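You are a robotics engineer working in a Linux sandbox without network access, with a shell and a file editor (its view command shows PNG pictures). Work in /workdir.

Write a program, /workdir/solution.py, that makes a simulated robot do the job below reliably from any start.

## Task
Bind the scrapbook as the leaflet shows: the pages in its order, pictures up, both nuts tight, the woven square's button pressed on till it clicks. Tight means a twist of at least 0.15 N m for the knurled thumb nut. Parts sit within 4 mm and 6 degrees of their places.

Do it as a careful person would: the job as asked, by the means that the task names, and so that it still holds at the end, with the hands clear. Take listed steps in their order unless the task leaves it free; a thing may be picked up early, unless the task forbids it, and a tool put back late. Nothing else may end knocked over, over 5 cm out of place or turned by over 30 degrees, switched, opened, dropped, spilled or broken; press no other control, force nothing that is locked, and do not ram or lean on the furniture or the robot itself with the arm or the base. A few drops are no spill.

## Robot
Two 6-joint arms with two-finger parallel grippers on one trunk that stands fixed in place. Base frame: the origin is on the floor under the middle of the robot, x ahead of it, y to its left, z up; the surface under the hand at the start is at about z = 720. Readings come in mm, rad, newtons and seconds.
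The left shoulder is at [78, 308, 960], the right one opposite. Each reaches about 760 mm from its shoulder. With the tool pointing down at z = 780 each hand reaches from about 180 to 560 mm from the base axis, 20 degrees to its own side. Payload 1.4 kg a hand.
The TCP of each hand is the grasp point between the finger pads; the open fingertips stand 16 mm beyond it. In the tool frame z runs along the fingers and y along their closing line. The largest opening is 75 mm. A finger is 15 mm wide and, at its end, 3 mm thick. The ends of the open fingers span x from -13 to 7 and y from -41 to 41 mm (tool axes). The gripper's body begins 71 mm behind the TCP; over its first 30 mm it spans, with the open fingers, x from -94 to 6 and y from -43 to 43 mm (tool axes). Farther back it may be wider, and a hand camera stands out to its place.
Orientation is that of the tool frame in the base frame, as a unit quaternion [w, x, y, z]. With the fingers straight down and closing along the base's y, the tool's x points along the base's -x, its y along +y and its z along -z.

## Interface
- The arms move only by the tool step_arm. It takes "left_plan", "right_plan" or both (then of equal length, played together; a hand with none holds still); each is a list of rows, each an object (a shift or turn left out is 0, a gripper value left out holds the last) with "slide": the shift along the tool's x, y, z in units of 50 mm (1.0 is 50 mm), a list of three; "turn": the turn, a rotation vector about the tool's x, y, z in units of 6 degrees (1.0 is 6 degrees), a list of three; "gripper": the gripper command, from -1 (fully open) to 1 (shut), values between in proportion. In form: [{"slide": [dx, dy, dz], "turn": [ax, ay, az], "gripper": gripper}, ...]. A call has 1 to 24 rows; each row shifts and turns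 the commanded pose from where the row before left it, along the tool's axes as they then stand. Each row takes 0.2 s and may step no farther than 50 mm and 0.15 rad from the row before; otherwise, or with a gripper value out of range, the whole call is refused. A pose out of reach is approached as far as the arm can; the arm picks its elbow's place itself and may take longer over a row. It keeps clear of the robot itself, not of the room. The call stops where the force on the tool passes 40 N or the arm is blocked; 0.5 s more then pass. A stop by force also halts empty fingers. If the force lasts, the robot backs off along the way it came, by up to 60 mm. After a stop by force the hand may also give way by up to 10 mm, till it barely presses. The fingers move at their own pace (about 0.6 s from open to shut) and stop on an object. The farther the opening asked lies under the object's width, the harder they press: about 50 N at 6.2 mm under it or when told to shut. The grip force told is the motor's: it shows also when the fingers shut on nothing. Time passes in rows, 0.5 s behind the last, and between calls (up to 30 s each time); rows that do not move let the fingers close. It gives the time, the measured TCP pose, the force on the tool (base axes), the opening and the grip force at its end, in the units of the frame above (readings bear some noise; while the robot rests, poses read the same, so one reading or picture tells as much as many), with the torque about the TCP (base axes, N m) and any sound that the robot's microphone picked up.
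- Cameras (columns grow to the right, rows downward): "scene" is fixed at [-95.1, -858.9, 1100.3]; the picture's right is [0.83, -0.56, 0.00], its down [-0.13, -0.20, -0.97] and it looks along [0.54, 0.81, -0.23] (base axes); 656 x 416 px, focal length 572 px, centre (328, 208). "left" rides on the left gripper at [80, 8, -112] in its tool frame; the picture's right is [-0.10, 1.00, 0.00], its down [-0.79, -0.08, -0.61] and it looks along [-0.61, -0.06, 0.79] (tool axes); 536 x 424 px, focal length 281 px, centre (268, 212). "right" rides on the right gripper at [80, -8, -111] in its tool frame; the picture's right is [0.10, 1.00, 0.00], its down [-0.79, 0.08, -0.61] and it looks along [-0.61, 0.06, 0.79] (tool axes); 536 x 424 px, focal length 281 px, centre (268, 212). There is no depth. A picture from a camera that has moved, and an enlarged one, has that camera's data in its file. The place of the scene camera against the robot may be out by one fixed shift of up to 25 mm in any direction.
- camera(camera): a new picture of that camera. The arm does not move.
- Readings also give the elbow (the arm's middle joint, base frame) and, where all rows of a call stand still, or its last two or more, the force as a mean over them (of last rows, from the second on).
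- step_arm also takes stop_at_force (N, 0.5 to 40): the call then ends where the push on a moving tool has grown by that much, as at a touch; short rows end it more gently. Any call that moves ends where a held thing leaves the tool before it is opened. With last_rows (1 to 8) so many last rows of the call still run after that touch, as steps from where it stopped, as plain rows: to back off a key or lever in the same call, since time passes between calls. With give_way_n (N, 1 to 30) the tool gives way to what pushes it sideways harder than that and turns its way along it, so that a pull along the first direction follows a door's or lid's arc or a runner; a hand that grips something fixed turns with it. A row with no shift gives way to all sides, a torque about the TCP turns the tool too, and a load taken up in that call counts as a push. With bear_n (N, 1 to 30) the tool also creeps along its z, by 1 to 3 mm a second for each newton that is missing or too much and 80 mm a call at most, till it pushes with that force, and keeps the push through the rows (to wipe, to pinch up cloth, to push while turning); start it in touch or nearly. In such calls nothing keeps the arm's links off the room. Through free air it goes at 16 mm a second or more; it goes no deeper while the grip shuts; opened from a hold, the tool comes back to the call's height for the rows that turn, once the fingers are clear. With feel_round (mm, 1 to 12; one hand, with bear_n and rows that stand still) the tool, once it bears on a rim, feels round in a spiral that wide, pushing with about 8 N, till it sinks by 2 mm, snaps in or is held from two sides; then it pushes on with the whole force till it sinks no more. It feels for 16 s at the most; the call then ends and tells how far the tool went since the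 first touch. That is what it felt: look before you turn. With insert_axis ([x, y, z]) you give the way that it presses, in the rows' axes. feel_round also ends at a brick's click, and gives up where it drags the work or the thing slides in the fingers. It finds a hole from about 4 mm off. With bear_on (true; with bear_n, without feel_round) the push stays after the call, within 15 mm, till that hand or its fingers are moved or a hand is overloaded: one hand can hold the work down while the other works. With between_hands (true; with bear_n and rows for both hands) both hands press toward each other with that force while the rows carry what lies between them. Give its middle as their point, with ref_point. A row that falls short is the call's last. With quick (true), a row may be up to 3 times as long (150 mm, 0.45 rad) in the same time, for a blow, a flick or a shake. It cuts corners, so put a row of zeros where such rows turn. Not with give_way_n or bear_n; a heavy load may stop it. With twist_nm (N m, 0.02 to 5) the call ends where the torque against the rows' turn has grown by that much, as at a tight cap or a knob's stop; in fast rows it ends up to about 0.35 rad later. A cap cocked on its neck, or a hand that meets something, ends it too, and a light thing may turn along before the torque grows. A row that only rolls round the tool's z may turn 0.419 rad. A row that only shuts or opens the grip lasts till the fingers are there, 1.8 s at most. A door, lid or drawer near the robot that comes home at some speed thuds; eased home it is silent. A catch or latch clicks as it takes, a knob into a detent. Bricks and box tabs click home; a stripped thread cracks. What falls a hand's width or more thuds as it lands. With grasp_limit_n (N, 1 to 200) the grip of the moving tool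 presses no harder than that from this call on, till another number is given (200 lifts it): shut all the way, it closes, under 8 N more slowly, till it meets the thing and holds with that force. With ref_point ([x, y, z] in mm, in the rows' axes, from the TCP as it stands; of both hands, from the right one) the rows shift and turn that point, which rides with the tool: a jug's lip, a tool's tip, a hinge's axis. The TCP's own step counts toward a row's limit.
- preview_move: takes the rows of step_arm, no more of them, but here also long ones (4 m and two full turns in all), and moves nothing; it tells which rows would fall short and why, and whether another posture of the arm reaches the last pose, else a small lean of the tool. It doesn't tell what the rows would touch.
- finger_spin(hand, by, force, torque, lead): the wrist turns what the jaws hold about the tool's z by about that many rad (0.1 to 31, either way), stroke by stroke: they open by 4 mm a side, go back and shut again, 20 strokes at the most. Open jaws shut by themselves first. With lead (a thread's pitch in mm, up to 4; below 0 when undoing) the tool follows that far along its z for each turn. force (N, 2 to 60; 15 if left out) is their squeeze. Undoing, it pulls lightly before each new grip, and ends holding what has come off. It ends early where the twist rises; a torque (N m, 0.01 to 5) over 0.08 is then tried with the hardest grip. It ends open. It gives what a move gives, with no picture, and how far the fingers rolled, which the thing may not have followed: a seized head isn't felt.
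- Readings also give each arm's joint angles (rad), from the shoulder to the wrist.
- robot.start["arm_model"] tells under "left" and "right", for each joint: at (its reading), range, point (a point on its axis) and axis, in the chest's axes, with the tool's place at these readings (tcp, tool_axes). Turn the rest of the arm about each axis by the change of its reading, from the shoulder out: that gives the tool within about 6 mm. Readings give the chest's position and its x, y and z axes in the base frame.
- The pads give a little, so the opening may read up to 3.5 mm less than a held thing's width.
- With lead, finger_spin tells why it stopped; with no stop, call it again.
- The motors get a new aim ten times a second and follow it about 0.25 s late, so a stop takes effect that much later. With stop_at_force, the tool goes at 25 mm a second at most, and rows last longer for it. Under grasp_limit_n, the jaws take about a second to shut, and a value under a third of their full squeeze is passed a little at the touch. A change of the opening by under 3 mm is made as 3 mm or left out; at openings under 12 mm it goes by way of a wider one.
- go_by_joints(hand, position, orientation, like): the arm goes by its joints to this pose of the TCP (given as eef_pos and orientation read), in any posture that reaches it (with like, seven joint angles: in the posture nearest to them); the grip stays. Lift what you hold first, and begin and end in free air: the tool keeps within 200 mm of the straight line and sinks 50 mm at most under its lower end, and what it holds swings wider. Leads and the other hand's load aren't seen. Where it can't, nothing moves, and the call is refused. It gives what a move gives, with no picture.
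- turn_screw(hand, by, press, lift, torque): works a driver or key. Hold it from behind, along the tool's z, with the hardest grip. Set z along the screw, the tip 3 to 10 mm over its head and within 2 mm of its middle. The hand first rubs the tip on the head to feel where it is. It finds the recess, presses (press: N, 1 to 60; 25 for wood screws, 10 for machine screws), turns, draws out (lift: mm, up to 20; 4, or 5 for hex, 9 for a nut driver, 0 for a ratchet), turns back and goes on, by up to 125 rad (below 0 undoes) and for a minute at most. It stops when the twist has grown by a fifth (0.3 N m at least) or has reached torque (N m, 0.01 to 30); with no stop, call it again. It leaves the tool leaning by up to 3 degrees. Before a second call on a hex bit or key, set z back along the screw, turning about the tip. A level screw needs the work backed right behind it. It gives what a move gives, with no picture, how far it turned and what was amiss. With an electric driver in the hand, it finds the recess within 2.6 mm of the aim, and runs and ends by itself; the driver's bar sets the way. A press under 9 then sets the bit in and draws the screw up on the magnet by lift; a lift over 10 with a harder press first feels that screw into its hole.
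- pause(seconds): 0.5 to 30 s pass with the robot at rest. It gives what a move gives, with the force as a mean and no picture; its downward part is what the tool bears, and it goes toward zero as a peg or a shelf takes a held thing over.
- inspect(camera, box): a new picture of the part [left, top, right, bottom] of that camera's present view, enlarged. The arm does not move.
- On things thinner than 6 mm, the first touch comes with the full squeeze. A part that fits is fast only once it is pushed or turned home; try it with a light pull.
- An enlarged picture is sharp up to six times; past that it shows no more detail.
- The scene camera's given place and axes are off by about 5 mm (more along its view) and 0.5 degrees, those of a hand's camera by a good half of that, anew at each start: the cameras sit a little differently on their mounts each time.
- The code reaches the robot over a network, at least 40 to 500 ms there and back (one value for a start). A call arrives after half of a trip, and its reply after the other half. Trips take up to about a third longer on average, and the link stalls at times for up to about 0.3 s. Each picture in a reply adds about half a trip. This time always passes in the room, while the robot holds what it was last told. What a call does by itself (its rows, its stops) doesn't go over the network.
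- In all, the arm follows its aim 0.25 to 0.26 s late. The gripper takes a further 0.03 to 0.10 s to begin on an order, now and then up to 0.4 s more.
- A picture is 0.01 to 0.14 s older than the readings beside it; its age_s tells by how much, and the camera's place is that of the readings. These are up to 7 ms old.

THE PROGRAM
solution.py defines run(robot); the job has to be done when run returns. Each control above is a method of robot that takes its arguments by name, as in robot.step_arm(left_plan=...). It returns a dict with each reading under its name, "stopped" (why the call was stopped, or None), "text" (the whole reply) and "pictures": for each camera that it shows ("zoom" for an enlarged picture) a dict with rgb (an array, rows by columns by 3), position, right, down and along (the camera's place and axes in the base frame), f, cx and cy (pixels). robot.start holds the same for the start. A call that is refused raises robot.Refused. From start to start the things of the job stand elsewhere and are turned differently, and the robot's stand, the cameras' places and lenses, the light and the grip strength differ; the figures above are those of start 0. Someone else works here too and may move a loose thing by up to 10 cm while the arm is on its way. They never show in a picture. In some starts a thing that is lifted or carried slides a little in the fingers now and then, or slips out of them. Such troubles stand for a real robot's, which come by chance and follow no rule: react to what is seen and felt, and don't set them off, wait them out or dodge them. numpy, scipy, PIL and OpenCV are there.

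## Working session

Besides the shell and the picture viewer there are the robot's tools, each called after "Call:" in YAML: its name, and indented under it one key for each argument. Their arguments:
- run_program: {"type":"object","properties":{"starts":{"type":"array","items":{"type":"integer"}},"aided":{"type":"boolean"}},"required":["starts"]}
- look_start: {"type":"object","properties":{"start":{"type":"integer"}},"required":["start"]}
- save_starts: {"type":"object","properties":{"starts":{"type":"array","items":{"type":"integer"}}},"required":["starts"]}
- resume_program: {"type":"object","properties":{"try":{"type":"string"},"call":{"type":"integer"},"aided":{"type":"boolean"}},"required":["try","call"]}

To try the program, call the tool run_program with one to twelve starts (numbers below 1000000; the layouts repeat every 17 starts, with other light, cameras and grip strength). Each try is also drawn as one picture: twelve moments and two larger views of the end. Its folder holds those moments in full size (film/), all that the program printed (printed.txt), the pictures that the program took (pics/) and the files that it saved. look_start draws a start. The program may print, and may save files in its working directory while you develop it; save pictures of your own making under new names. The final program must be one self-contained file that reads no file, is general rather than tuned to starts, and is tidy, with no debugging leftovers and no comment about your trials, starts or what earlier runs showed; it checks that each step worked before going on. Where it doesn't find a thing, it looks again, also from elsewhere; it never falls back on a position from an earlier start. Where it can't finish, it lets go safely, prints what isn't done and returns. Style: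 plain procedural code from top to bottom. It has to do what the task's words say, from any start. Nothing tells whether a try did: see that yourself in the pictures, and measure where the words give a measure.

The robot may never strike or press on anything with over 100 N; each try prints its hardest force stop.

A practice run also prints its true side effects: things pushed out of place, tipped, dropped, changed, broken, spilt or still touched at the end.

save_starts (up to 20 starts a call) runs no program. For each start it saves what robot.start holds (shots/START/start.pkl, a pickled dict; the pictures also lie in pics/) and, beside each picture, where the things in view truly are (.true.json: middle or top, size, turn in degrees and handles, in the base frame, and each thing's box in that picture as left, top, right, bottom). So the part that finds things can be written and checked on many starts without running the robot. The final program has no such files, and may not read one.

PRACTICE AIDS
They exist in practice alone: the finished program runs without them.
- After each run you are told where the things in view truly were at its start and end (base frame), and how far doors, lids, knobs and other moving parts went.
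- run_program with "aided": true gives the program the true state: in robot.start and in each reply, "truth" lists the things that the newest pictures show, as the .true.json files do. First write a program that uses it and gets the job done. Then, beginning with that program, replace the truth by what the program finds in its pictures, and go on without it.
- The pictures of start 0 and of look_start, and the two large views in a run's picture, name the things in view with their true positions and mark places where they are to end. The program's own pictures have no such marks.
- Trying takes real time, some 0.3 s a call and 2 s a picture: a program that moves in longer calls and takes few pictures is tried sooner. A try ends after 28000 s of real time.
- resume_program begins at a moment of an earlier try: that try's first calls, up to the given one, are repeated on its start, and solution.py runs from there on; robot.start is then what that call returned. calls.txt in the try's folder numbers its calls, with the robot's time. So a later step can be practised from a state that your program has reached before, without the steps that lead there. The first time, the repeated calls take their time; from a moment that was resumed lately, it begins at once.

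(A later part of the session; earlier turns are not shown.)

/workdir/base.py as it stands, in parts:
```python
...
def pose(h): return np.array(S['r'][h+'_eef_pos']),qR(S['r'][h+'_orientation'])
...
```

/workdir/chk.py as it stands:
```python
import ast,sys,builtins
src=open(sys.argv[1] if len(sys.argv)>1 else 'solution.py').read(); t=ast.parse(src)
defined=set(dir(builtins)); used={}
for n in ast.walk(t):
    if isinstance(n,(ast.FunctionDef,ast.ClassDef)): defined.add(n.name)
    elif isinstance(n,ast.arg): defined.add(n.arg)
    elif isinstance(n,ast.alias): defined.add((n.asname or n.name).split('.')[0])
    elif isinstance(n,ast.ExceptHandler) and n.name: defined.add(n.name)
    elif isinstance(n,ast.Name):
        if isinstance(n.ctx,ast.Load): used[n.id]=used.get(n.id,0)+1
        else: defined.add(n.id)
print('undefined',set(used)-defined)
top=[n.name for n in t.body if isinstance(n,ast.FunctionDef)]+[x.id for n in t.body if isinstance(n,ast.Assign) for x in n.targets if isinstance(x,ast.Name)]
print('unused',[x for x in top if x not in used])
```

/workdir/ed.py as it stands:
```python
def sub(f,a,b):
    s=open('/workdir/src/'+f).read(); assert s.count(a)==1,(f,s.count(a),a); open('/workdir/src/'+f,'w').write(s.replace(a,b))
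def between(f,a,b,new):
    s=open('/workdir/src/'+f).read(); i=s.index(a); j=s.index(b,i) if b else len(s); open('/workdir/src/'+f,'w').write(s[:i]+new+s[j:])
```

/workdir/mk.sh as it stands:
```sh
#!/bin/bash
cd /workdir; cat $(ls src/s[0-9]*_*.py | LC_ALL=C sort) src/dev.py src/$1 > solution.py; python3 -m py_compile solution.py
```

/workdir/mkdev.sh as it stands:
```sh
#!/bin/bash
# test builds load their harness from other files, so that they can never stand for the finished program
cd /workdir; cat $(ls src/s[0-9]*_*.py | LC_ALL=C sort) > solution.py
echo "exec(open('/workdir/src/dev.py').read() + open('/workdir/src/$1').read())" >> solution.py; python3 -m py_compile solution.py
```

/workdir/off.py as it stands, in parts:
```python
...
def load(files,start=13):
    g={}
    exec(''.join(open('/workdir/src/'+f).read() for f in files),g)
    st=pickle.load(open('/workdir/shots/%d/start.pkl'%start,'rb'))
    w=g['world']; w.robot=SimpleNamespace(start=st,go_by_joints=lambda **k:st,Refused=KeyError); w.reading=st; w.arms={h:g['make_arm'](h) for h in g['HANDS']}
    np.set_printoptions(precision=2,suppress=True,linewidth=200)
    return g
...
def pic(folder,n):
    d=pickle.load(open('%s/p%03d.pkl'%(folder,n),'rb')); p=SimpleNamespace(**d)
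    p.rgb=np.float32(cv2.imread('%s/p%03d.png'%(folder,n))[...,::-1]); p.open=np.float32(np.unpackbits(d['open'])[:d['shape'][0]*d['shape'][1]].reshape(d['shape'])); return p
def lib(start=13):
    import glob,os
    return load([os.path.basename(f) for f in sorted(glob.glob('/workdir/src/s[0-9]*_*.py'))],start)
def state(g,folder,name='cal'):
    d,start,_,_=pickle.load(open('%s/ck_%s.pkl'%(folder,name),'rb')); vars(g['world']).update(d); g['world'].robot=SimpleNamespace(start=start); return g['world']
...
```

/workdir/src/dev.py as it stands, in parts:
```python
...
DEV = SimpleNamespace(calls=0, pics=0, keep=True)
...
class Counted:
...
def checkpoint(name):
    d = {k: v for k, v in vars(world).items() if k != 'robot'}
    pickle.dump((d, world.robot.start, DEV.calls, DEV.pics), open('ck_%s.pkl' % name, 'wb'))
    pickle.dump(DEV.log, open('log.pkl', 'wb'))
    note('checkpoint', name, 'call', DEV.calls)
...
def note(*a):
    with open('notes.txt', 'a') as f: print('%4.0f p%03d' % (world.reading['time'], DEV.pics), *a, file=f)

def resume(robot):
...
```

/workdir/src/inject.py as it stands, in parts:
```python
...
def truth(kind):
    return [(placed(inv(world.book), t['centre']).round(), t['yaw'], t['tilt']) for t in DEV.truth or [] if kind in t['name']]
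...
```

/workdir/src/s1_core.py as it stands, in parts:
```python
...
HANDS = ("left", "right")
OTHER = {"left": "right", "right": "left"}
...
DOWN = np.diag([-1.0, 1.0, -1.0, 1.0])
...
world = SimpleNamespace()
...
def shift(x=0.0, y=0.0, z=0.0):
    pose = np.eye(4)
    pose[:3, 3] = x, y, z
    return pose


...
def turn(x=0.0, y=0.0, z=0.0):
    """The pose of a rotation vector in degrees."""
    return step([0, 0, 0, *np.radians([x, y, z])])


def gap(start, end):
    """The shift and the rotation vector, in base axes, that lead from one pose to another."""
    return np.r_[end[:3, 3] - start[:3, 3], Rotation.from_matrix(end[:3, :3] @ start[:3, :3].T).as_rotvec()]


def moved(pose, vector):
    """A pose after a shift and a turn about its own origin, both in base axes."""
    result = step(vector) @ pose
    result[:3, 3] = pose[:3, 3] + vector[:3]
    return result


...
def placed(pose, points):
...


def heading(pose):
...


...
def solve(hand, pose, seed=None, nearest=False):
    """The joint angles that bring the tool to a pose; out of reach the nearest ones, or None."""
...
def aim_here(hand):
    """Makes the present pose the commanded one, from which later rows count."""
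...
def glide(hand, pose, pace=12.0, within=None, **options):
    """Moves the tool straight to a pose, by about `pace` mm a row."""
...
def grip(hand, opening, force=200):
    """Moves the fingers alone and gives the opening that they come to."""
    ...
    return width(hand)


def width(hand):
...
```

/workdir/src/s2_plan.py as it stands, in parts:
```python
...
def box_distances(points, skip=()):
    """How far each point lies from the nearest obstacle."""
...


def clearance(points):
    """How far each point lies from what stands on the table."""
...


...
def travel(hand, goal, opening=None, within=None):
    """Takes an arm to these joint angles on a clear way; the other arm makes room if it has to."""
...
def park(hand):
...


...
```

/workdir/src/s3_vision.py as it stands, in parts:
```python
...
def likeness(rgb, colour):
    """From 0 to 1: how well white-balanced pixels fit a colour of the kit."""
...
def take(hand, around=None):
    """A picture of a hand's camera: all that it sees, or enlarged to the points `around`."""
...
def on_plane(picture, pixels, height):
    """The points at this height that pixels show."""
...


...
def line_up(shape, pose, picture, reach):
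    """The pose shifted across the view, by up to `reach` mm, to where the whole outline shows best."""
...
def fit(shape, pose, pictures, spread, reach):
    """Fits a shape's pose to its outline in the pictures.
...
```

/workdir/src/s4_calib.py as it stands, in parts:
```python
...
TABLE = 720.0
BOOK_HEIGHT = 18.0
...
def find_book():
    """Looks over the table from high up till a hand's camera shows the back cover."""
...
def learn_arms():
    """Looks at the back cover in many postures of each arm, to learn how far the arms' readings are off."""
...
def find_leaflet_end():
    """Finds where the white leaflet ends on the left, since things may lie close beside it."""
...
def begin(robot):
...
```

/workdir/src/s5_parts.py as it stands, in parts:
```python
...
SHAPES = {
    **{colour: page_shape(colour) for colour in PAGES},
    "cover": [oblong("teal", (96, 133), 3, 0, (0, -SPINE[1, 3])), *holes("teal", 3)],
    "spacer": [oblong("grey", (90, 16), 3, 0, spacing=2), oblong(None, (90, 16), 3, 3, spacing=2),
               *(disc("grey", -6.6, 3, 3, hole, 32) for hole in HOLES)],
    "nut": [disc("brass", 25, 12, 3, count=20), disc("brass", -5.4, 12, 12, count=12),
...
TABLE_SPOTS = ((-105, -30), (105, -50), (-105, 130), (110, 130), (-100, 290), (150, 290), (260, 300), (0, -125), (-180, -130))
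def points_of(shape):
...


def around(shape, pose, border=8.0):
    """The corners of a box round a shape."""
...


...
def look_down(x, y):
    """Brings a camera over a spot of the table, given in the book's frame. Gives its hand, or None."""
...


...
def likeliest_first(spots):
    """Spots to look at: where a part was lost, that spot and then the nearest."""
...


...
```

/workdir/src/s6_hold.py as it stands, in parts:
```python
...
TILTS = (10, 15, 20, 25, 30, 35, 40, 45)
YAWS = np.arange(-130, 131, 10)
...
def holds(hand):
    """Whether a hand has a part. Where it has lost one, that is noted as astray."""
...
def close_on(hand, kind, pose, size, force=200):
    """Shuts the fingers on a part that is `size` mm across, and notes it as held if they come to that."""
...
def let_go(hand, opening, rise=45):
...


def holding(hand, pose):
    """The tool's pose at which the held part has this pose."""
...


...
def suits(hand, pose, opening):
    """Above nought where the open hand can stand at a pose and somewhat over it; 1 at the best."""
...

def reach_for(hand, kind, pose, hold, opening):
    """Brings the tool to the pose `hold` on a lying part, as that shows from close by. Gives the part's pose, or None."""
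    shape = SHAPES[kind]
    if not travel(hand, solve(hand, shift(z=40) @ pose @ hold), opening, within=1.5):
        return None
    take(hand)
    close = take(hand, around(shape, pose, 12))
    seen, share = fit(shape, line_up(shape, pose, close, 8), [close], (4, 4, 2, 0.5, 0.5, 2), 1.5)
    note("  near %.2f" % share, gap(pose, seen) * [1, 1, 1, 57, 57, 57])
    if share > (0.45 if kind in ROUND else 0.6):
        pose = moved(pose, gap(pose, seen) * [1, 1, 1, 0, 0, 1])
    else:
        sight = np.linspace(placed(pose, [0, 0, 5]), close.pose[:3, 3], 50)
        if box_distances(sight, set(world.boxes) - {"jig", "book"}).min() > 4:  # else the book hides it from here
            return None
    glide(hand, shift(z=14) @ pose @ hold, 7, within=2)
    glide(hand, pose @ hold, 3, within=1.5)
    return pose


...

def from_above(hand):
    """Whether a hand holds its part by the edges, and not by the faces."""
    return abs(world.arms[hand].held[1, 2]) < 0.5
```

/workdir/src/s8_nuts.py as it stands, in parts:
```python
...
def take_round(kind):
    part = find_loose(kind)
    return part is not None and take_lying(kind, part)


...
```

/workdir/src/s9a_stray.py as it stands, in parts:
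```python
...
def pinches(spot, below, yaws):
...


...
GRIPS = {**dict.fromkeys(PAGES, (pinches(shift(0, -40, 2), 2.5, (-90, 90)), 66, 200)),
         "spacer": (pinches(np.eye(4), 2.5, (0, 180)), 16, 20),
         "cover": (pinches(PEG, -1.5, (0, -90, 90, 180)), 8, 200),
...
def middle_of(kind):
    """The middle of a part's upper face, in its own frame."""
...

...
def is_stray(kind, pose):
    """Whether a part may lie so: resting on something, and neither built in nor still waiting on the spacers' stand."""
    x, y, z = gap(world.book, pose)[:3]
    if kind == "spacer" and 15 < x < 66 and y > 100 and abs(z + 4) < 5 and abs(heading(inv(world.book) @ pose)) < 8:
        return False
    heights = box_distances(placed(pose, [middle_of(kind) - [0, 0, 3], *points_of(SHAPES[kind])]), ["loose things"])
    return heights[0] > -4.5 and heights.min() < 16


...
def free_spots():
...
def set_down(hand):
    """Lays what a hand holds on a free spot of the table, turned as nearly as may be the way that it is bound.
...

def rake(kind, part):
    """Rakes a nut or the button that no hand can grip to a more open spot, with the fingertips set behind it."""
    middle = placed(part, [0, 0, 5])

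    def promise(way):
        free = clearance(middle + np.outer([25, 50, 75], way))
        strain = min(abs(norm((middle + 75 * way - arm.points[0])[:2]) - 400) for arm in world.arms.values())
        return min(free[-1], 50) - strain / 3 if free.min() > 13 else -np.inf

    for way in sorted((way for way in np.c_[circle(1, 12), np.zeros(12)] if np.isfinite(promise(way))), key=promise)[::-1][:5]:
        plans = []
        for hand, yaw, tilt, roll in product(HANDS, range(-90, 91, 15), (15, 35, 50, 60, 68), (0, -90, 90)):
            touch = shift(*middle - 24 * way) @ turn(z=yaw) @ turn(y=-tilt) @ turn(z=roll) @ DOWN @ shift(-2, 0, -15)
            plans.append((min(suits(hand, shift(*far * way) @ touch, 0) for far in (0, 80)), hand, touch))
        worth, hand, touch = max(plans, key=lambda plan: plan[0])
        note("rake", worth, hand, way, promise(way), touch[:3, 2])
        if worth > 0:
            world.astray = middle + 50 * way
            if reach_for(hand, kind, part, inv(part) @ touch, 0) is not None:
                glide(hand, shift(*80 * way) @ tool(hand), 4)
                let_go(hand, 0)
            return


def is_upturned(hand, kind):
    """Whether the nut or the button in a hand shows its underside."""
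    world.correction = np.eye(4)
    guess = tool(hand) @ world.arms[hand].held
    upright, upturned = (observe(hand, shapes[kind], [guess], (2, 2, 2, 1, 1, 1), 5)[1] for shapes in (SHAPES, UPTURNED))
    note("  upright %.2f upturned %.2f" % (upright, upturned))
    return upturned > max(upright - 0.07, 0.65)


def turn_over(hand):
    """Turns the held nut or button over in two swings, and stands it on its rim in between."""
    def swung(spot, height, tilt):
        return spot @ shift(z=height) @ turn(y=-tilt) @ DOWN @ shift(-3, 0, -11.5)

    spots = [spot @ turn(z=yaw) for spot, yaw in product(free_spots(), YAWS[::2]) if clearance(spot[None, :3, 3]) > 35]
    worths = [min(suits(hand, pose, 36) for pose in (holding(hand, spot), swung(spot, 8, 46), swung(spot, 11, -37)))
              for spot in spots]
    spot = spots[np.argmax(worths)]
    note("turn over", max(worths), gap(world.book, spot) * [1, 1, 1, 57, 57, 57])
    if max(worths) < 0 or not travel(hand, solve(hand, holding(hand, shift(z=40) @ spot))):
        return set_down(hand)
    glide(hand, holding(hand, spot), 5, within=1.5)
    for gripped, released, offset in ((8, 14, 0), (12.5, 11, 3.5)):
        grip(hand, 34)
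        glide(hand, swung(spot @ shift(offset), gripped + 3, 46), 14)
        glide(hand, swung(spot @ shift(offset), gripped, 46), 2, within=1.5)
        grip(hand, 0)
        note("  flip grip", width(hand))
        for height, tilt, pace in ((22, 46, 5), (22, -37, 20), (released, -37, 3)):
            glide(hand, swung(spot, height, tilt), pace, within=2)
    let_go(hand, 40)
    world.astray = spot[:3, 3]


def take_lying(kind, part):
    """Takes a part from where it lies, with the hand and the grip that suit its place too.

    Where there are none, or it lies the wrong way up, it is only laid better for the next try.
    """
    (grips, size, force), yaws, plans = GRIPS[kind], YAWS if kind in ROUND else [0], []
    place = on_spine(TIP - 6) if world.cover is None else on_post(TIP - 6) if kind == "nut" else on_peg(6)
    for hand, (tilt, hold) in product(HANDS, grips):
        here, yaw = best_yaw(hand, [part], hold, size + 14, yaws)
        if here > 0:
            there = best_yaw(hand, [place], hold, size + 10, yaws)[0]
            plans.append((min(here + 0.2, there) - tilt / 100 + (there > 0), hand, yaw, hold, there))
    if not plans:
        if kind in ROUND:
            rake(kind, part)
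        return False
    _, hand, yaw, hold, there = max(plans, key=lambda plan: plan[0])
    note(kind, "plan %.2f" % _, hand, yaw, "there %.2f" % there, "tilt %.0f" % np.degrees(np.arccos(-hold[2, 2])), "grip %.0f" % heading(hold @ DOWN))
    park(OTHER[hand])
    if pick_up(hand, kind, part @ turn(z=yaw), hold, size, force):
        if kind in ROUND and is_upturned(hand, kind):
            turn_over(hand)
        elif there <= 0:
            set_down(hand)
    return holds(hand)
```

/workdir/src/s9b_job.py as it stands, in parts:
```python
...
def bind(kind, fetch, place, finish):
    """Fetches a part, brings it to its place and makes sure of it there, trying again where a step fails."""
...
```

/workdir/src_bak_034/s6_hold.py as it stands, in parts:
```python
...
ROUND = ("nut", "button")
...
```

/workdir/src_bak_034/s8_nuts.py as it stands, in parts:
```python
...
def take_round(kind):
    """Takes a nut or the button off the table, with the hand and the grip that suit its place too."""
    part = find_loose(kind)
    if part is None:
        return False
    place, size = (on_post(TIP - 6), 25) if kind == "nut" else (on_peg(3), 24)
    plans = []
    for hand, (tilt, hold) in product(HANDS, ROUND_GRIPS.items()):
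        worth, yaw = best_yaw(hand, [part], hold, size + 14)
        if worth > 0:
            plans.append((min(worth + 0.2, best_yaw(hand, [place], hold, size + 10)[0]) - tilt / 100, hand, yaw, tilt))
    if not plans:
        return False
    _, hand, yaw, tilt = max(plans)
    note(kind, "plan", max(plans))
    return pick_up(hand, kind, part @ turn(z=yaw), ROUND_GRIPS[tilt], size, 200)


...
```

```bash
cd /workdir && cp -r src src_bak_1630 && cat > /tmp/e1.py <<'EOF'
from ed import *
between('s6_hold.py','def reach_for(','def from_above(','''def come_down(hand, pose):
    """Lowers the tool from somewhat over a pose to that pose."""
    glide(hand, shift(z=14) @ pose, 7, within=2)
    glide(hand, pose, 3, within=1.5)


def lift(hand, kind, pose, hold, size, force=200):
    """Comes down on a part, `size` mm across, to the pose `hold` on it, grips it and lifts it."""
    come_down(hand, pose @ hold)
    if not close_on(hand, kind, pose, size, force):
        let_go(hand, size + 14)
        return False
    glide(hand, shift(z=50) @ pose @ hold, 7)
    return holds(hand)


def pick_up(hand, kind, pose, hold, size, force):
    """Takes a lying part from where it shows from close by."""
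    shape = SHAPES[kind]
    if not travel(hand, solve(hand, shift(z=40) @ pose @ hold), size + 14, within=1.5):
        return False
    take(hand)
    close = take(hand, around(shape, pose, 12))
    seen, share = fit(shape, line_up(shape, pose, close, 8), [close], (4, 4, 2, 0.5, 0.5, 2), 1.5)
    note("  near %.2f" % share, gap(pose, seen) * [1, 1, 1, 57, 57, 57])
    if share > (0.45 if kind in ROUND else 0.6):
        return lift(hand, kind, moved(pose, gap(pose, seen) * [1, 1, 1, 0, 0, 1]), hold, size, force)
    sight = np.linspace(placed(pose, [0, 0, 5]), close.pose[:3, 3], 50)
    hidden = box_distances(sight, set(world.boxes) - {"jig", "book"}).min() < 4
    return hidden and lift(hand, kind, pose, hold, size, force)


''')
sub('s8_nuts.py','''    return part is not None and take_lying(kind, part)
''','''    if part is None:
        lay_flat(kind)
    return part is not None and take_lying(kind, part)
''')
sub('s9a_stray.py','''"spacer": (pinches(np.eye(4), 2.5, (0, 180)), 16, 20),''','''"spacer": (pinches(np.eye(4), 2.5, (0, 180)), 16, 20),''')
sub('s9a_stray.py','''    heights = box_distances(placed(pose, [middle_of(kind) - [0, 0, 3], *points_of(SHAPES[kind])]), ["loose things"])
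    return heights[0] > -4.5 and heights.min() < 16
''','''    points = placed(pose, [middle_of(kind) - [0, 0, 3], *points_of(SHAPES[kind])])
    heights, from_leaflet = box_distances(points, ["loose things"]), box_distances(points, set(world.boxes) - {"leaflet"})
    return heights[0] > -8 and heights.min() < 16 and from_leaflet[0] > 5
''')
between('s9a_stray.py','def rake(','def is_upturned(','''def rake(kind, part):
    """Rakes a part that no hand can grip to a more open spot, with the shut fingertips set behind it."""
    rim = placed(part, points_of(SHAPES[kind]) * [1, 1, 0] + [0, 0, 6 if kind in ROUND else 2])
    middle = (rim.min(0) + rim.max(0)) / 2

    def promise(way):
        free = [clearance(rim + far * way).min() for far in (0, 25, 50, 75, 100)]
        strain = min(abs(norm((middle + 100 * way - arm.points[0])[:2]) - 400) for arm in world.arms.values())
        return min(free[-1], 40) - strain / 3 if min(free) > min(free[0], 2) - 2.5 else -np.inf

    for way in sorted((turn(z=heading(part) + yaw)[:3, 0] for yaw in range(0, 360, 30)), key=promise, reverse=True):
        behind = middle - (((middle - rim) @ way).max() + 12) * way
        if promise(way) == -np.inf or clearance(behind[None]) < 3:
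            continue
        plans = []
        for hand, yaw, tilt, roll in product(HANDS, range(-90, 91, 15), (0, 15, 35, 50, 60, 68), (0, -90, 90)):
            touch = shift(*behind) @ turn(z=yaw) @ turn(y=-tilt) @ turn(z=roll) @ DOWN @ shift(-2, 0, -15)
            worth = suits(hand, touch, 0)
            if worth > 0:
                worth = min(worth, *(suits(hand, shift(*far * way) @ touch, 0) for far in (50, 100)))
                plans.append((worth * (1.3 - abs(touch[:3, 0] @ way)), hand, touch))
        worth, hand, touch = max(plans, key=lambda plan: plan[0], default=(0, None, None))
        note("rake", worth, hand, way, promise(way), touch is None or touch[:3, :3].T)
        if worth > 0:
            park(OTHER[hand])
            if travel(hand, solve(hand, shift(z=40) @ touch), 0, within=1.5):
                come_down(hand, touch)
                glide(hand, shift(*100 * way) @ touch, 4)
                let_go(hand, 0)
                world.astray = middle + 70 * way
            return


''')
between('s9a_stray.py','def turn_over(','def take_lying(','''def astride(spot, height, tilt):
    """The tool's pose with the ends of its pads so high over a spot, leaning toward the spot's x."""
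    return spot @ shift(z=height) @ turn(y=-tilt) @ DOWN @ shift(-3, 0, -11.5)


def tipping_spot(hand):
    """A free spot of the table over which a hand can swing both ways, or None."""
    spots = [spot @ turn(z=yaw) for spot, yaw in product(free_spots(), YAWS[::2]) if clearance(spot[None, :3, 3]) > 35]
    worths = [min(suits(hand, astride(spot, 8, tilt), 36) for tilt in (46, 10, -37)) for spot in spots]
    note("tipping spot", max(worths), gap(world.book, spots[np.argmax(worths)]) * [1, 1, 1, 57, 57, 57])
    return spots[np.argmax(worths)] if max(worths) > 0 else None


def turn_over(hand):
    """Turns the held nut or button over in two swings, and stands it on its rim in between."""
    spot = tipping_spot(hand)
    if spot is None or not travel(hand, solve(hand, holding(hand, shift(z=40) @ spot))):
        return set_down(hand)
    glide(hand, holding(hand, spot), 5, within=1.5)
    for gripped, released, offset in ((8, 14, 0), (12.5, 11, 3.5)):
        grip(hand, 34)
        glide(hand, astride(spot @ shift(offset), gripped + 3, 46), 14)
        glide(hand, astride(spot @ shift(offset), gripped, 46), 2, within=1.5)
        grip(hand, 0)
        note("  flip grip", width(hand))
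        for height, tilt, pace in ((22, 46, 5), (22, -37, 20), (released, -37, 3)):
            glide(hand, astride(spot, height, tilt), pace, within=2)
    let_go(hand, 40)
    world.astray = spot[:3, 3]


def sight_tumbled(kind, picture):
    """The spot of the bare table where a picture shows a patch like a nut or the button, with y along it; or None."""
    rgb = cv2.blur(picture.rgb, (2, 2))
    mask = np.uint8(likeness(rgb, "thread") * picture.open * (rgb.max(2) > 60) > 0.5)
    pixels = np.argwhere(mask)[:, ::-1] + 0.5
    mask[mask > 0] = np.min([clearance(on_plane(picture, pixels, TABLE + z)) for z in range(0, 70, 6)], axis=0) > 1.5
    count, patches = cv2.connectedComponents(cv2.morphologyEx(mask, cv2.MORPH_OPEN, np.ones((3, 3))))
    for patch in (patches == number for number in range(1, count)):
        points = on_plane(picture, np.argwhere(patch)[:, ::-1] + 0.5, TABLE + 12)
        middle, size, yaw = cv2.minAreaRect(np.float32(points[:, :2]))
        hue, saturation, _ = np.median(cv2.cvtColor(rgb, cv2.COLOR_RGB2HSV)[patch], axis=0)
        brass = hue + 30 * saturation > 56
        if min(size) > 7 and 19 < max(size) < 37 and norm(middle - picture.pose[:2, 3]) < 150 and brass == (kind == "nut"):
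            note("tumbled", kind, placed(inv(world.book), [*middle, TABLE]), np.array(size), yaw, hue, saturation)
            return shift(*middle, TABLE) @ turn(z=yaw + 90 * (size[0] > size[1]))
    return None


def lay_flat(kind):
    """Looks for a nut or the button that stands on its rim or leans on something, and tips it over on a free spot."""
    hands = filter(None, (look_down(*spot) for spot in likeliest_first(TABLE_SPOTS)))
    part = next((part for part in (sight_tumbled(kind, take(hand)) for hand in hands) if part is not None), None)
    world.astray = (world.book if part is None else part)[:3, 3]
    if part is None:
        return
    holds_on_it = [astride(turn(z=yaw), 9.5, tilt) for yaw, tilt in product((0, 180, -15, 15, 165, 195), (0, 5, *TILTS))]
    plans = [(suits(hand, part @ hold, 39) * hold[1, 1] ** 8, hand, hold) for hand, hold in product(HANDS, holds_on_it)]
    worth, hand, hold = max(plans, key=lambda plan: plan[0])
    note("lay flat", worth, hand, (part @ hold)[:3, :3].T)
    spot = tipping_spot(hand) if worth > 0 else None
    if spot is None:
        return rake(kind, part)
    park(OTHER[hand])
    if travel(hand, solve(hand, shift(z=40) @ part @ hold), 39, within=1.5) and lift(hand, kind, part, hold, 25):
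        if travel(hand, solve(hand, astride(spot, 50, -37))):
            come_down(hand, astride(spot, 12.5, -37))
        holds(hand)
        let_go(hand, 40)
        world.astray = spot[:3, 3] if world.astray is None else world.astray


''')
sub('s9a_stray.py','''        if kind in ROUND:
            rake(kind, part)
        return False''','''        rake(kind, part)
        return False''')
EOF
PYTHONPATH=. python3 /tmp/e1.py && ./mk.sh t_full.py && python3 chk.py; cat > an39.py <<'EOF'
from off import *
import glob,re,time
g=lib(0); globals().update({k:g[k] for k in 'sight_tumbled placed inv TABLE'.split()}); g['note']=lambda *a:None
for f in sorted(glob.glob('runs/036_start*')):
    t=open(f+'/notes.txt').read()
    ns=[int(x) for x in re.findall(r'p(\d+) ---- (?:nut|button)',t)][:3]
    print(f,[tuple(np.array(m.split(),float)[:2].round()) for m in re.findall(r'(?:nut|button) score [\d.]+ share 0.[7-9]\d \[([^\]]*)',t)])
    for a,ck in zip(ns,('11cover','12nut','13nut')):
      w=state(g,f,ck)
      for n in range(a+1,a+(14 if '152' in f else 6)):
        p=pic(f,n)
        if p.f>400 or p.pose[2,3]<TABLE+190: continue
        for k in ('nut','button'):
            r=sight_tumbled(k,p)
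            if r is not None: print('  ',n,k,placed(inv(w.book),r[:3,3])[:2].round(),round(g['heading'](r)),end=';')
    print()
EOF
python3 an39.py | sed 's/np.float64//g'
```

```text
undefined set()
unused ['resume']
runs/036_start136 [((-87.0), (-72.0)), ((78.0), (-82.0)), ((164.0), (303.0))]
   187 nut [-87. -71.] 80;
runs/036_start137 [((-89.0), (98.0)), ((207.0), (329.0)), ((117.0), (313.0))]
   181 nut [-88. 100.] 0;
runs/036_start138 [((102.0), (-98.0)), ((213.0), (278.0)), ((81.0), (28.0))]
   169 nut [103. -96.] 95;   169 button [78. 29.] 144;   210 button [79. 29.] 32;   276 button [78. 29.] 137;
runs/036_start139 [((-110.0), (-53.0)), ((107.0), (116.0)), ((-117.0), (197.0))]
   190 nut [-111.  -50.] 75;   232 button [-112.  198.] 152;
runs/036_start140 [((-94.0), (74.0)), ((-94.0), (74.0)), ((-155.0), (318.0)), ((-94.0), (201.0))]
   173 nut [-97.  73.] 118;   177 nut [-98.  72.] 29;   177 nut [-98.  72.] 29;   219 nut [-156.  316.] 47;   219 button [-94. 201.] 3;
runs/036_start141 [((-83.0), (-2.0)), ((102.0), (-47.0)), ((-77.0), (188.0))]
   186 nut [-82.  -1.] 168;
runs/036_start143 [((-52.0), (-112.0)), ((43.0), (-148.0)), ((-39.0), (170.0))]
   171 nut [  43. -147.] 111;   212 nut [  43. -147.] 90;
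runs/036_start145 [((-119.0), (40.0)), ((-75.0), (347.0)), ((-75.0), (347.0)), ((-45.0), (155.0))]
   183 nut [-120.   39.] 179;   226 button [-46. 153.] 106;   227 button [-38. 156.] 15;   232 nut [-73. 348.] 97;
runs/036_start148 [((-152.0), (106.0)), ((-145.0), (-113.0)), ((-47.0), (172.0))]
   171 nut [-145. -112.] 129;   211 nut [-145. -112.] 128;
runs/036_start152 [((-112.0), (-52.0)), ((78.0), (32.0))]
   179 nut [-112.  -51.] 118;   228 nut [78. 33.] 118;   232 nut [69. 30.] 2;   233 nut [67. 28.] 1;   238 button [-121.  154.] 81;   232 nut [69. 30.] 2;   233 nut [67. 28.] 1;   238 button [-121.  154.] 81;   242 button [-122.  159.] 167;   243 nut [71. 29.] 1;   244 nut [68. 28.] 0;
```

```bash
cd /workdir && cat > /tmp/e2.py <<'EOF'
from ed import *
between('s9a_stray.py','def lay_flat(','def take_lying(','''def find_tumbled(kind):
    """The spot of a nut or of the button that stands on its rim or leans on something, or None."""
    for spot in likeliest_first(TABLE_SPOTS):
        hand = look_down(*spot)
        part = hand and sight_tumbled(kind, take(hand))
        if part is not None:
            hand = look_down(*placed(inv(world.book), part[:3, 3])[:2])
            nearer = hand and sight_tumbled(kind, take(hand))
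            return part if nearer is None else nearer
    return None


def lay_flat(kind):
    """Picks up a tumbled nut or button across its width, and tips it over on a free spot."""
    part = find_tumbled(kind)
    world.astray = (world.book if part is None else part)[:3, 3]
    if part is None:
        return
    grips = [astride(turn(z=yaw), 9.5, tilt) for yaw, tilt in product((0, 180, -15, 15, 165, 195), (0, 5, *TILTS))]
    plans = [(suits(hand, part @ hold, 39) * hold[1, 1] ** 8, hand, hold) for hand, hold in product(HANDS, grips)]
    worth, hand, hold = max(plans, key=lambda plan: plan[0])
    note("lay flat", worth, hand, *(part @ hold)[:3, :3].T)
    spot = tipping_spot(hand) if worth > 0 else None
    if spot is None:
        return rake(kind, part)
    park(OTHER[hand])
    if travel(hand, solve(hand, shift(z=40) @ part @ hold), 39, within=1.5) and lift(hand, kind, part, hold, 25):
        world.astray = spot[:3, 3]
        if travel(hand, solve(hand, astride(spot, 50, -37))) and holds(hand):
            come_down(hand, astride(spot, 12.5, -37))
        let_go(hand, 40)


''')
sub('s9a_stray.py','touch is None or touch[:3, :3].T)','*([] if touch is None else touch[:3, :3].T))')
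EOF
PYTHONPATH=. python3 /tmp/e2.py
cat > src/t_tumble.py <<'EOF'
exec(open('/workdir/src/inject.py').read())
class Got(Exception): pass
def bring_over(hand, kind, seat):
    if not holds(hand): return False
    raise Got(hand)
def throw(hand, dice):
    for _ in range(400):
        x, y = dice.uniform(-150, 150), dice.uniform(-150, 300)
        spot = world.book @ shift(x, y, -BOOK_HEIGHT) @ turn(z=dice.uniform(-130, 130))
        c = clearance(spot[None, :3, 3] + [0, 0, 8])[0]
        if not (10 < c < 22 or 10 < c and dice.random() < 0.1): continue
        pose = astride(spot, dice.uniform(18, 60), dice.choice([-37, -37, -20, 46]))
        if suits(hand, pose, 40) > 0.2 and travel(hand, solve(hand, shift(z=30) @ pose)):
            glide(hand, pose, 6); note('THROW', x, y); let_go(hand, 40)
            return pose[:3, 3]
    set_down(hand); return world.astray
def trial(kind, astray):
    global _astray
    t = world.reading['time']; first = [astray]
    def fetch(kind):
        if first: world.astray = first.pop()
        return take_round(kind)
    try:
        bind(kind, fetch, lambda hand, kind: bring_over(hand, kind, None), None)
        print(kind, 'LOST', int(t), end='; ')
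    except Got as got:
        take(got.args[0]); note('GOT', kind, truth(kind))
        print(kind, 'ok', int(t), int(world.reading['time'] - t), end='; ')
        return got.args[0]
def run(robot):
    now = robot.start
    if now['time'] > 5:
        resume(robot); world.sounds = ''; world.reading = now; world.leaflet_end = getattr(world, 'leaflet_end', 200); world.astray = None
        for hand in HANDS:
            arm = world.arms[hand]; arm.opening, arm.load, arm.grasped = width(hand), None, 0; aim_here(hand)
    else:
        DEV.keep = False; begin(Counted(robot)); find_book(); learn_arms(); DEV.keep = True; find_leaflet_end(); checkpoint('00cal')
    dice = np.random.default_rng(int(re.search(r'start(\d+)', os.getcwd()).group(1)))
    for kind in ('nut', 'button'):
        astray = None
        for count in range(ROUNDS):
            hand = trial(kind, astray)
            if hand is None: break
            astray = throw(hand, dice)
    for hand in HANDS: park(hand)
ROUNDS = 4
EOF
./mkdev.sh t_tumble.py; grep -n "" runs/036_start152/calls.txt | sed -n 845,870p | cut -c1-120; grep checkpoint runs/034_start133/notes.txt | tail -3; awk '$0 ~ /14[56][0-9]\.[0-9]/' runs/034_start133/calls.txt | head -12 | cut -c1-120; echo -e "/workdir/runs/036_start152/ck_12nut.pkl" > cks.txt
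```

```text
845:845 1784.1 s step_arm
846:846 1784.5 s camera
847:847 1785.6 s inspect
848:848 1792.2 s step_arm
849:849 1793.8 s step_arm
850:850 1799.6 s step_arm
851:851 1801.3 s step_arm
852:852 1801.7 s camera
853:853 1808.6 s step_arm
854:854 1810.3 s step_arm
855:855 1816.1 s step_arm
856:856 1817.3 s step_arm
857:857 1817.8 s camera
858:858 1820.9 s step_arm
859:859 1821.3 s camera
860:860 1828.4 s step_arm
861:861 1830.2 s step_arm
862:862 1836.1 s step_arm
863:863 1838.2 s step_arm
864:864 1838.7 s camera
865:865 1843.0 s step_arm
866:866 1843.4 s camera
867:867 1850.1 s step_arm
868:868 1851.4 s step_arm
869:869 1851.8 s camera
870:870 1853.1 s inspect
 896 p166 checkpoint 11cover call 507
1364 p206 checkpoint 12nut call 776
1606 p246 checkpoint 13nut call 882
815 1453.2 s step_arm
816 1455.6 s step_arm
817 1455.6 s camera
818 1458.5 s step_arm
819 1458.5 s camera
820 1461.9 s step_arm
821 1462.0 s camera
822 1462.5 s inspect
```

```bash
cd /workdir && sed -n 834,844p runs/036_start152/calls.txt; echo "/workdir/runs/034_start133/ck_12nut.pkl" >> cks.txt; python3 - <<'EOF'
import pickle
a=pickle.load(open('/workdir/runs/034_start133/ck_12nut.pkl','rb'))[0]; b=pickle.load(open('/workdir/runs/036_start152/ck_12nut.pkl','rb'))[0]
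print(set(a)^set(b), set(vars(a['arms']['left']))^set(vars(b['arms']['left'])), list(a['boxes']), list(b['boxes']), a['nuts'], b['nuts'])
EOF
sed -i 's|cost = abs(d\[.time.\] - now\[.time.\]) / 50 + |cost = abs(d["time"] - now["time"]) / 50 + 1e4 * (os.getcwd().split("_")[-1] + "/" not in path) + |' src/dev.py; grep -n "cost =" src/dev.py; ./mkdev.sh t_tumble.py
```

```text
834 1761.2 s step_arm
835 1763.2 s step_arm
836 1764.3 s step_arm
837 1765.4 s step_arm
838 1766.7 s step_arm
839 1768.0 s step_arm
840 1769.7 s step_arm
841 1772.6 s step_arm
842 1778.8 s step_arm
843 1780.8 s step_arm
844 1781.2 s camera
{'astray'} set() ['table', 'loose things', 'platform', 'jig', (-28, 0), (28, 0), 'rack', 'spacer stand', "square's plate", 'square stand', 'leaflet', 'other kit', 'book'] ['table', 'loose things', 'platform', 'jig', (-28, 0), (28, 0), 'rack', 'spacer stand', "square's plate", 'square stand', 'leaflet', 'other kit', 'book'] 1 1
55:        cost = abs(d["time"] - now["time"]) / 50 + 1e4 * (os.getcwd().split("_")[-1] + "/" not in path) + sum(norm(np.subtract(d[h + '_eef_pos'], now[h + '_eef_pos'])) for h in HANDS)
```

Call:
resume_program:
  try: "036_start152"
  call: 841
  aided: true

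```text
start 152: the program ran to its end; ended at 2608 s after 407 calls; force stops 0; side effects: none; picture: runs/039_start152/film.png
truly, at the start (base frame, mm): red scrapbook page middle [566.0, -308.0, 797.0], turned 180.0 degrees; spine spacer middle [535.0, 220.0, 735.0], turned -91.0 degrees; orange scrapbook page middle [398.0, -308.0, 797.0], turned 180.0 degrees; spine spacer middle [535.0, 176.0, 735.0], turned -90.0 degrees; yellow scrapbook page middle [482.0, -308.0, 797.0], turned 180.0 degrees; spine spacer middle [535.0, 132.0, 735.0], turned -89.0 degrees; green scrapbook page middle [524.0, -308.0, 797.0], turned -180.0 degrees; spine spacer middle [535.0, 88.0, 735.0], turned -91.0 degrees; purple scrapbook page middle [440.0, -308.0, 797.0], turned -180.0 degrees; spine spacer middle [535.0, 44.0, 735.0], turned -90.0 degrees; scrapbook front cover middle [605.0, -308.0, 792.0], turned 180.0 degrees; woven square middle [421.0, 204.0, 737.0], turned -85.0 degrees; wooden button middle [374.0, 70.0, 725.0], turned -138.0 degrees; knurled thumb nut middle [384.0, -134.0, 726.0], turned -119.0 degrees; knurled thumb nut middle [572.0, -48.0, 726.0], turned 68.0 degrees; scrapbook back cover middle [495.0, -83.0, 756.0], turned -90.0 degrees
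truly, at the end (base frame, mm): red scrapbook page middle [496.0, -91.0, 742.0], turned -90.0 degrees; orange scrapbook page middle [495.0, -92.0, 747.0], turned -90.0 degrees; yellow scrapbook page middle [495.0, -91.0, 752.0], turned -89.0 degrees; green scrapbook page middle [493.0, -92.0, 757.0], turned -92.0 degrees; purple scrapbook page middle [493.0, -92.0, 762.0], turned -92.0 degrees; scrapbook front cover middle [496.0, -83.0, 771.0], turned -88.0 degrees; woven square middle [421.0, 204.0, 737.0], turned -85.0 degrees; wooden button middle [529.0, -216.0, 725.0], turned 123.0 degrees; knurled thumb nut middle [467.0, -30.0, 773.0], turned -167.0 degrees; knurled thumb nut middle [425.0, -239.0, 728.0], turned -140.0 degrees; yellow bead middle [380.0, -513.0, 727.0], turned 0.0 degrees; yellow bead middle [380.0, -563.0, 727.0], turned 0.0 degrees; rose calyx middle [455.0, -455.0, 725.0], turned -90.0 degrees; large petal cup middle [455.0, -543.0, 733.0], turned -90.0 degrees; yellow bead middle [380.0, -613.0, 727.0], turned 0.0 degrees; short stem middle [540.0, -448.0, 771.0], turned -90.0 degrees
resume (np.float64(112.78106166746777), '/workdir/runs/036_start152/ck_12nut.pkl') 1772.6
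nut ok 1774 168; nut ok 1961 37; nut ok 2014 204; nut ok 2236 36; button ok 2287 39; button ok 2342 33; button ok 2394 145; button ok 2555 34;
```

```bash
cd /workdir; cut -c1-170 runs/039_start152/notes.txt
```

```text
1775 p226 ---- nut
1787 p229 nut score 0.54 share 0.42 [-28.53  84.53 -18.03  -0.05   0.03   0.  ]
1842 p237 nut score 0.55 share 0.34 [ 12.55  88.64 -17.86   0.05  -0.05  -0.  ]
1842 p237 TRUTH [(array([-42.,  53.,  35.]), -167.0, 1), (array([50., 30., -6.]), 92.0, 90)] None
1849 p239 tumbled nut [ 67.94  27.39 -18.  ] [13.29 29.97] 1.0254255533218384 43.27026 0.59425414
1852 p240 tumbled nut [ 70.26  30.89 -18.  ] [ 8.32 25.28] 0.9003812670707703 43.11229 0.56628585
1852 p240 lay flat 0.2067904756382525 right [-0.91 -0.01 -0.42] [-0.02  1.    0.  ] [ 0.42  0.01 -0.91]
1852 p240 tipping spot 0.22156071958282933 [-135.03   39.91  -18.      0.      0.    109.43]
1884 p240   grip nut 21.8 60.3
1911 p240 ---- nut
1916 p242 nut score 0.74 share 0.83 [-135.45   39.08  -17.92   -0.     -0.03   -0.  ]
1916 p242 TRUTH [(array([-43.,  52.,  35.]), -167.0, 1), (array([-149.,   39.,  -12.]), -163.0, 0)] [-135.   39.  -18.]
1916 p242 nut plan 1.42 right 0 there 0.67 tilt 25 grip 0
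1933 p244   near 0.91 [ 1.14 -0.36 -0.71  0.    0.03  0.  ]
1941 p244   grip nut 22.6 60.5
1944 p246   upright 0.88 upturned 0.58
1944 p247 GOT nut [(array([-43.,  52.,  35.]), -167.0, 1), (array([-148.,   38.,   36.]), -161.0, 0)]
1956 p247 THROW 22.986917491808725 -130.06422823282185
1961 p247 ---- nut
1973 p249 nut score 0.80 share 0.84 [  16.3  -113.84  -17.51    0.02   -0.06   -0.  ]
1973 p249 TRUTH [(array([-43.,  52.,  35.]), -167.0, 1), (array([   3., -113.,  -12.]), -168.0, 0)] [  16. -114.  -18.]
1973 p249 nut plan 1.42 right 90 there 0.67 tilt 25 grip 0
1989 p251   near 0.91 [ 0.46  0.54 -0.3  -0.08  0.01 -0.  ]
1996 p251   grip nut 23.0 59.9
1998 p253   upright 0.87 upturned 0.62
1998 p254 GOT nut [(array([-43.,  52.,  35.]), -167.0, 1), (array([   1., -114.,   35.]), -167.0, 0)]
2009 p254 THROW 54.56766674363146 96.23103660823534
2014 p254 ---- nut
2028 p256 nut score 0.85 share 0.70 [ 91.04 105.19 -19.2    0.02  -0.05   0.  ]
2032 p258 nut score 0.76 share 0.75 [ 92.74 108.38 -19.12   0.03  -0.02  -0.  ]
2032 p258 TRUTH [(array([-42.,  53.,  35.]), -167.0, 1), (array([ 78., 105., -12.]), 114.0, 180)] [ 93. 108. -19.]
2032 p258 nut plan 1.33 left -30 there 0.68 tilt 35 grip 0
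2048 p260   near 0.77 [ 1.61 -0.71 -1.53  0.06  0.08  0.  ]
2056 p260   grip nut 23.3 59.6
2059 p262   upright 0.57 upturned 0.77
2059 p262 tipping spot 0.19781549445905475 [ -80.11  169.95  -18.     -0.     -0.   -109.43]
2083 p262   flip grip 23.3
2109 p262   flip grip 22.1
2124 p262 ---- nut
2128 p264 nut score 0.76 share 0.83 [-79.01 167.52 -17.86   0.01  -0.03   0.  ]
2128 p264 TRUTH [(array([-42.,  53.,  35.]), -167.0, 1), (array([-92., 166., -12.]), -88.0, 0)] [-79. 168. -18.]
2128 p264 nut plan 1.42 right 10 there 0.67 tilt 25 grip 0
2153 p266   near 0.91 [ 0.06  0.18 -0.38 -0.01  0.03  0.  ]
2163 p266   grip nut 23.5 59.7
2166 p266 stopped: stopped in row 8 (right hand): the held thing left the tool; the commanded pose is now the measured one
2166 p266 LOST right 0.0 23.5
2166 p266 ---- nut
2179 p268 nut score 0.80 share 0.82 [-80.23 166.53 -17.94  -0.02  -0.02  -0.  ]
2179 p268 TRUTH [(array([-42.,  53.,  35.]), -167.0, 1), (array([-93., 165., -12.]), -82.0, 0)] [-80. 167. -18.]
2179 p268 nut plan 1.42 right 10 there 0.67 tilt 25 grip 0
2208 p270   near 0.90 [ 1.77 -1.21 -0.12 -0.    0.05  0.  ]
2216 p270   grip nut 23.8 59.9
2218 p272   upright 0.88 upturned 0.62
2218 p273 GOT nut [(array([-42.,  53.,  35.]), -167.0, 1), (array([-94., 164.,  33.]), -82.0, 0)]
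2231 p273 THROW -134.8120179724912 -129.85800485185206
2236 p273 ---- nut
2241 p275 nut score 0.73 share 0.84 [-133.23 -142.46  -17.5     0.     -0.01    0.  ]
2241 p275 TRUTH [(array([-42.,  53.,  35.]), -167.0, 1), (array([-146., -141.,  -12.]), 26.0, 0)] [-133. -142.  -17.]
2241 p275 nut plan 1.42 right -20 there 0.67 tilt 25 grip 0
2263 p277   near 0.91 [ 0.13  0.36 -0.51 -0.08  0.04  0.  ]
2271 p277   grip nut 23.8 60.3
2273 p279   upright 0.87 upturned 0.59
2273 p280 GOT nut [(array([-42.,  53.,  35.]), -167.0, 1), (array([-149., -142.,   37.]), 26.0, 0)]
2282 p280 THROW -138.72064315651573 -52.31820619368354
2288 p280 ---- button
2299 p282 button score 0.89 share 0.62 [-151.    168.85  -18.12   -0.07    0.01    0.  ]
2299 p283 button score 0.77 share 0.75 [-148.85  -40.8   -17.19   -0.01    0.      0.  ]
2299 p283 TRUTH [(array([-163.,  169.,  -13.]), -121.0, 0)] [-149.  -41.  -17.]
2299 p283 button plan 1.81 right 0 there 0.96 tilt 15 grip 0
2317 p285   near 0.83 [-0.91 -0.38  3.72 -0.   -0.11  0.  ]
2325 p285   grip button 23.3 60.4
2327 p287   upright 0.73 upturned 0.47
2327 p288 GOT button [(array([-163.,  169.,  -13.]), -121.0, 0)]
2338 p288 THROW -19.977108822142412 95.15920281181701
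2343 p288 ---- button
2353 p290 button score 0.71 share 0.80 [-10.42 146.6  -16.85  -0.02  -0.03  -0.  ]
2353 p290 TRUTH [(array([-163.,  169.,  -13.]), -121.0, 0)] [-10. 147. -17.]
2353 p290 button plan 1.44 right 0 there 0.99 tilt 40 grip 0
2367 p292   near 0.60 [-0.95 -1.61 -0.42 -0.   -0.02  0.  ]
2373 p292   grip button 23.5 59.9
2376 p294   upright 0.60 upturned 0.57
2376 p295 GOT button [(array([-163.,  169.,  -13.]), -121.0, 0)]
2389 p295 THROW -80.925379720985 -145.0757007329175
2394 p295 ---- button
2405 p297 button score 0.63 share 0.63 [ -69.22 -156.04  -17.61    0.03    0.      0.  ]
2405 p297 TRUTH [(array([-163.,  169.,  -13.]), -121.0, 0)] [ -69. -156.  -18.]
2405 p297 button plan 1.38 right 90 there 0.71 tilt 10 grip 0
2419 p299   near 0.23 [-1.37  0.23  0.21 -0.01  0.01 -0.  ]
2419 p299 ---- button
2426 p301 button score 0.62 share 0.66 [ -69.69 -155.99  -17.6     0.03    0.01    0.  ]
2426 p301 TRUTH [(array([-163.,  169.,  -13.]), -121.0, 0)] [ -70. -156.  -18.]
2426 p301 button plan 1.39 right 90 there 0.71 tilt 10 grip 0
2437 p303   near 0.26 [-1.65  0.19  0.39  0.01 -0.01  0.  ]
2437 p303 ---- button
2443 p305 button score 0.60 share 0.67 [ -69.04 -156.17  -17.56    0.03    0.     -0.  ]
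2443 p305 TRUTH [(array([-163.,  169.,  -13.]), -121.0, 0)] [ -69. -156.  -18.]
2443 p305 button plan 1.37 right 90 there 0.71 tilt 10 grip 0
2455 p307   near 0.29 [-0.86 -0.2   0.51  0.01 -0.   -0.  ]
2455 p307 ---- button
2461 p309 button score 0.61 share 0.62 [ -69.69 -156.38  -17.61    0.02    0.01    0.  ]
2465 p311 button score 0.65 share 0.46 [ -70.33 -160.49  -17.75    0.     -0.      0.  ]
2465 p312 button score 0.60 share 0.34 [ 113.35 -179.44    7.12   -0.02    0.01   -0.  ]
2465 p313 button score 0.53 share 0.25 [ -98.14 -176.54    6.46    0.     -0.01   -0.  ]
2465 p314 button score 0.53 share 0.31 [272.74 230.1  -17.52   0.03  -0.03   0.  ]
2471 p316 button score 0.68 share 0.29 [-112.14 -175.31    7.97    0.     -0.01    0.  ]
2471 p317 button score 0.67 share 0.60 [ -68.33 -156.97  -18.05   -0.01   -0.01    0.  ]
2471 p318 button score 0.57 share 0.10 [  7.58 104.27 -15.99  -0.     0.01  -0.  ]
2476 p320 button score 0.93 share 0.61 [-151.27  168.23  -18.71   -0.07    0.      0.  ]
2481 p322 button score 0.81 share 0.36 [-28.59  86.97 -18.8   -0.     0.01   0.  ]
2481 p323 button score 0.76 share 0.20 [333.29 262.64 -20.67   0.02  -0.01   0.  ]
2481 p324 button score 0.61 share 0.34 [350.49 254.54 -17.33   0.01   0.     0.  ]
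2481 p325 button score 0.50 share 0.29 [347.84 272.38 -13.81  -0.    -0.01   0.  ]
2500 p327 button score 0.82 share 0.77 [-150.31  170.5   -19.62    0.03    0.03    0.  ]
2500 p327 TRUTH [(array([-163.,  169.,  -13.]), -121.0, 0)] [-150.  171.  -20.]
2500 p327 button plan 1.81 right 0 there 0.96 tilt 15 grip 0
2527 p329   near 0.83 [0.94 0.53 0.14 0.02 0.01 0.  ]
2537 p329   grip button 22.6 60.1
2540 p331   upright 0.75 upturned 0.46
2540 p332 GOT button [(array([-164.,  169.,   34.]), -121.0, 1)]
2550 p332 THROW 138.2358383487084 -23.40371011454289
2555 p332 ---- button
2562 p334 button score 0.84 share 0.83 [125.96  -9.2  -19.26  -0.01   0.05  -0.  ]
2562 p334 TRUTH [(array([111., -10., -13.]), -94.0, 0)] [126.  -9. -19.]
2562 p334 button plan 1.28 right 50 there 0.99 tilt 35 grip 0
2579 p336   near 0.82 [2.32 0.13 0.47 0.02 0.01 0.  ]
2587 p336   grip button 22.6 59.8
2589 p338   upright 0.69 upturned 0.48
2589 p339 GOT button [(array([107., -11.,  28.]), -95.0, 1)]
2597 p339 THROW 33.96671198285489 -129.93015150313744
```

```bash
cd /workdir && cat > /tmp/e3.py <<'EOF'
from ed import *
sub('s6_hold.py','''box_distances(sight, set(world.boxes) - {"jig", "book"}).min() < 4''','''box_distances(sight, ("table", "loose things", "spacer stand", "square stand")).min() < 4''')
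sub('t_tumble.py','ROUNDS = 4','ROUNDS = 1')
sub('t_tumble.py',"for kind in ('nut', 'button'):","for kind in ('nut', 'button')[:1]:")
EOF
PYTHONPATH=. python3 /tmp/e3.py; ./mkdev.sh t_tumble.py; sed -n 805,817p runs/034_start133/calls.txt; grep -A6 "1408 p213 nut plan" runs/034_start133/notes.txt | cut -c1-150
```

```text
805 1428.7 s step_arm
806 1430.5 s step_arm
807 1430.6 s camera
808 1433.8 s step_arm
809 1433.9 s camera
810 1438.6 s step_arm
811 1440.0 s step_arm
812 1440.1 s camera
813 1446.8 s step_arm
814 1447.8 s step_arm
815 1453.2 s step_arm
816 1455.6 s step_arm
817 1455.6 s camera
1408 p213 nut plan (np.float64(0.2584811241233561), 'left', np.int64(-10), 40)
1423 p215   near 0.29 [ 3.42 -3.47  6.97 -0.01  0.26 -0.  ]
1423 p215 ---- nut
1462 p222 nut score 0.66 share 0.90 [327.46 309.56 -16.26   0.08  -0.39  -0.  ]
1462 p222 ---- nut
1484 p225 nut score 0.53 share 0.67 [327.59 299.14 -18.08  -0.14   0.03  -0.  ]
1510 p230 nut score 0.67 share 0.91 [327.68 309.55 -15.99   0.1   -0.38  -0.  ]
```

Call:
resume_program:
  try: "034_start133"
  call: 807
  aided: true

```text
start 133: the program ran to its end; ended at 1597 s after 90 calls; force stops 0; side effects: none; picture: runs/040_start133/film.png
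truly, at the start (base frame, mm): red scrapbook page middle [516.0, -308.0, 797.0], turned 180.0 degrees; spine spacer middle [485.0, 220.0, 735.0], turned -91.0 degrees; orange scrapbook page middle [348.0, -308.0, 797.0], turned 180.0 degrees; spine spacer middle [485.0, 176.0, 735.0], turned -90.0 degrees; yellow scrapbook page middle [432.0, -308.0, 797.0], turned 180.0 degrees; spine spacer middle [485.0, 132.0, 735.0], turned -89.0 degrees; green scrapbook page middle [474.0, -308.0, 797.0], turned -180.0 degrees; spine spacer middle [485.0, 88.0, 735.0], turned -91.0 degrees; purple scrapbook page middle [390.0, -308.0, 797.0], turned -180.0 degrees; spine spacer middle [485.0, 44.0, 735.0], turned -90.0 degrees; scrapbook front cover middle [555.0, -308.0, 792.0], turned 180.0 degrees; woven square middle [370.0, 197.0, 737.0], turned -86.0 degrees; wooden button middle [601.0, 152.0, 725.0], turned 43.0 degrees; knurled thumb nut middle [326.0, 269.0, 726.0], turned 77.0 degrees; scrapbook back cover middle [445.0, -83.0, 756.0], turned -90.0 degrees; short stem middle [490.0, -448.0, 770.0], turned -90.0 degrees
truly, at the end (base frame, mm): red scrapbook page middle [446.0, -92.0, 742.0], turned -90.0 degrees; orange scrapbook page middle [446.0, -91.0, 747.0], turned -90.0 degrees; yellow scrapbook page middle [445.0, -91.0, 752.0], turned -90.0 degrees; green scrapbook page middle [445.0, -92.0, 757.0], turned -90.0 degrees; purple scrapbook page middle [446.0, -91.0, 762.0], turned -90.0 degrees; scrapbook front cover middle [445.0, -82.0, 771.0], turned -91.0 degrees; woven square middle [370.0, 197.0, 737.0], turned -86.0 degrees; wooden button middle [597.0, 152.0, 725.0], turned 44.0 degrees; knurled thumb nut middle [362.0, -75.0, 726.0], turned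 60.0 degrees; knurled thumb nut middle [417.0, -30.0, 773.0], turned 77.0 degrees; yellow bead middle [330.0, -513.0, 727.0], turned 0.0 degrees; rose calyx middle [405.0, -455.0, 725.0], turned -90.0 degrees; short stem middle [490.0, -448.0, 770.0], turned -90.0 degrees; short stem middle [490.0, -498.0, 770.0], turned -90.0 degrees; yellow bead middle [330.0, -563.0, 727.0], turned 0.0 degrees; large petal cup middle [405.0, -543.0, 733.0], turned -90.0 degrees
resume (np.float64(696.3016698602623), '/workdir/runs/034_start133/ck_12nut.pkl') 1430.6
nut ok 1432 146;
```

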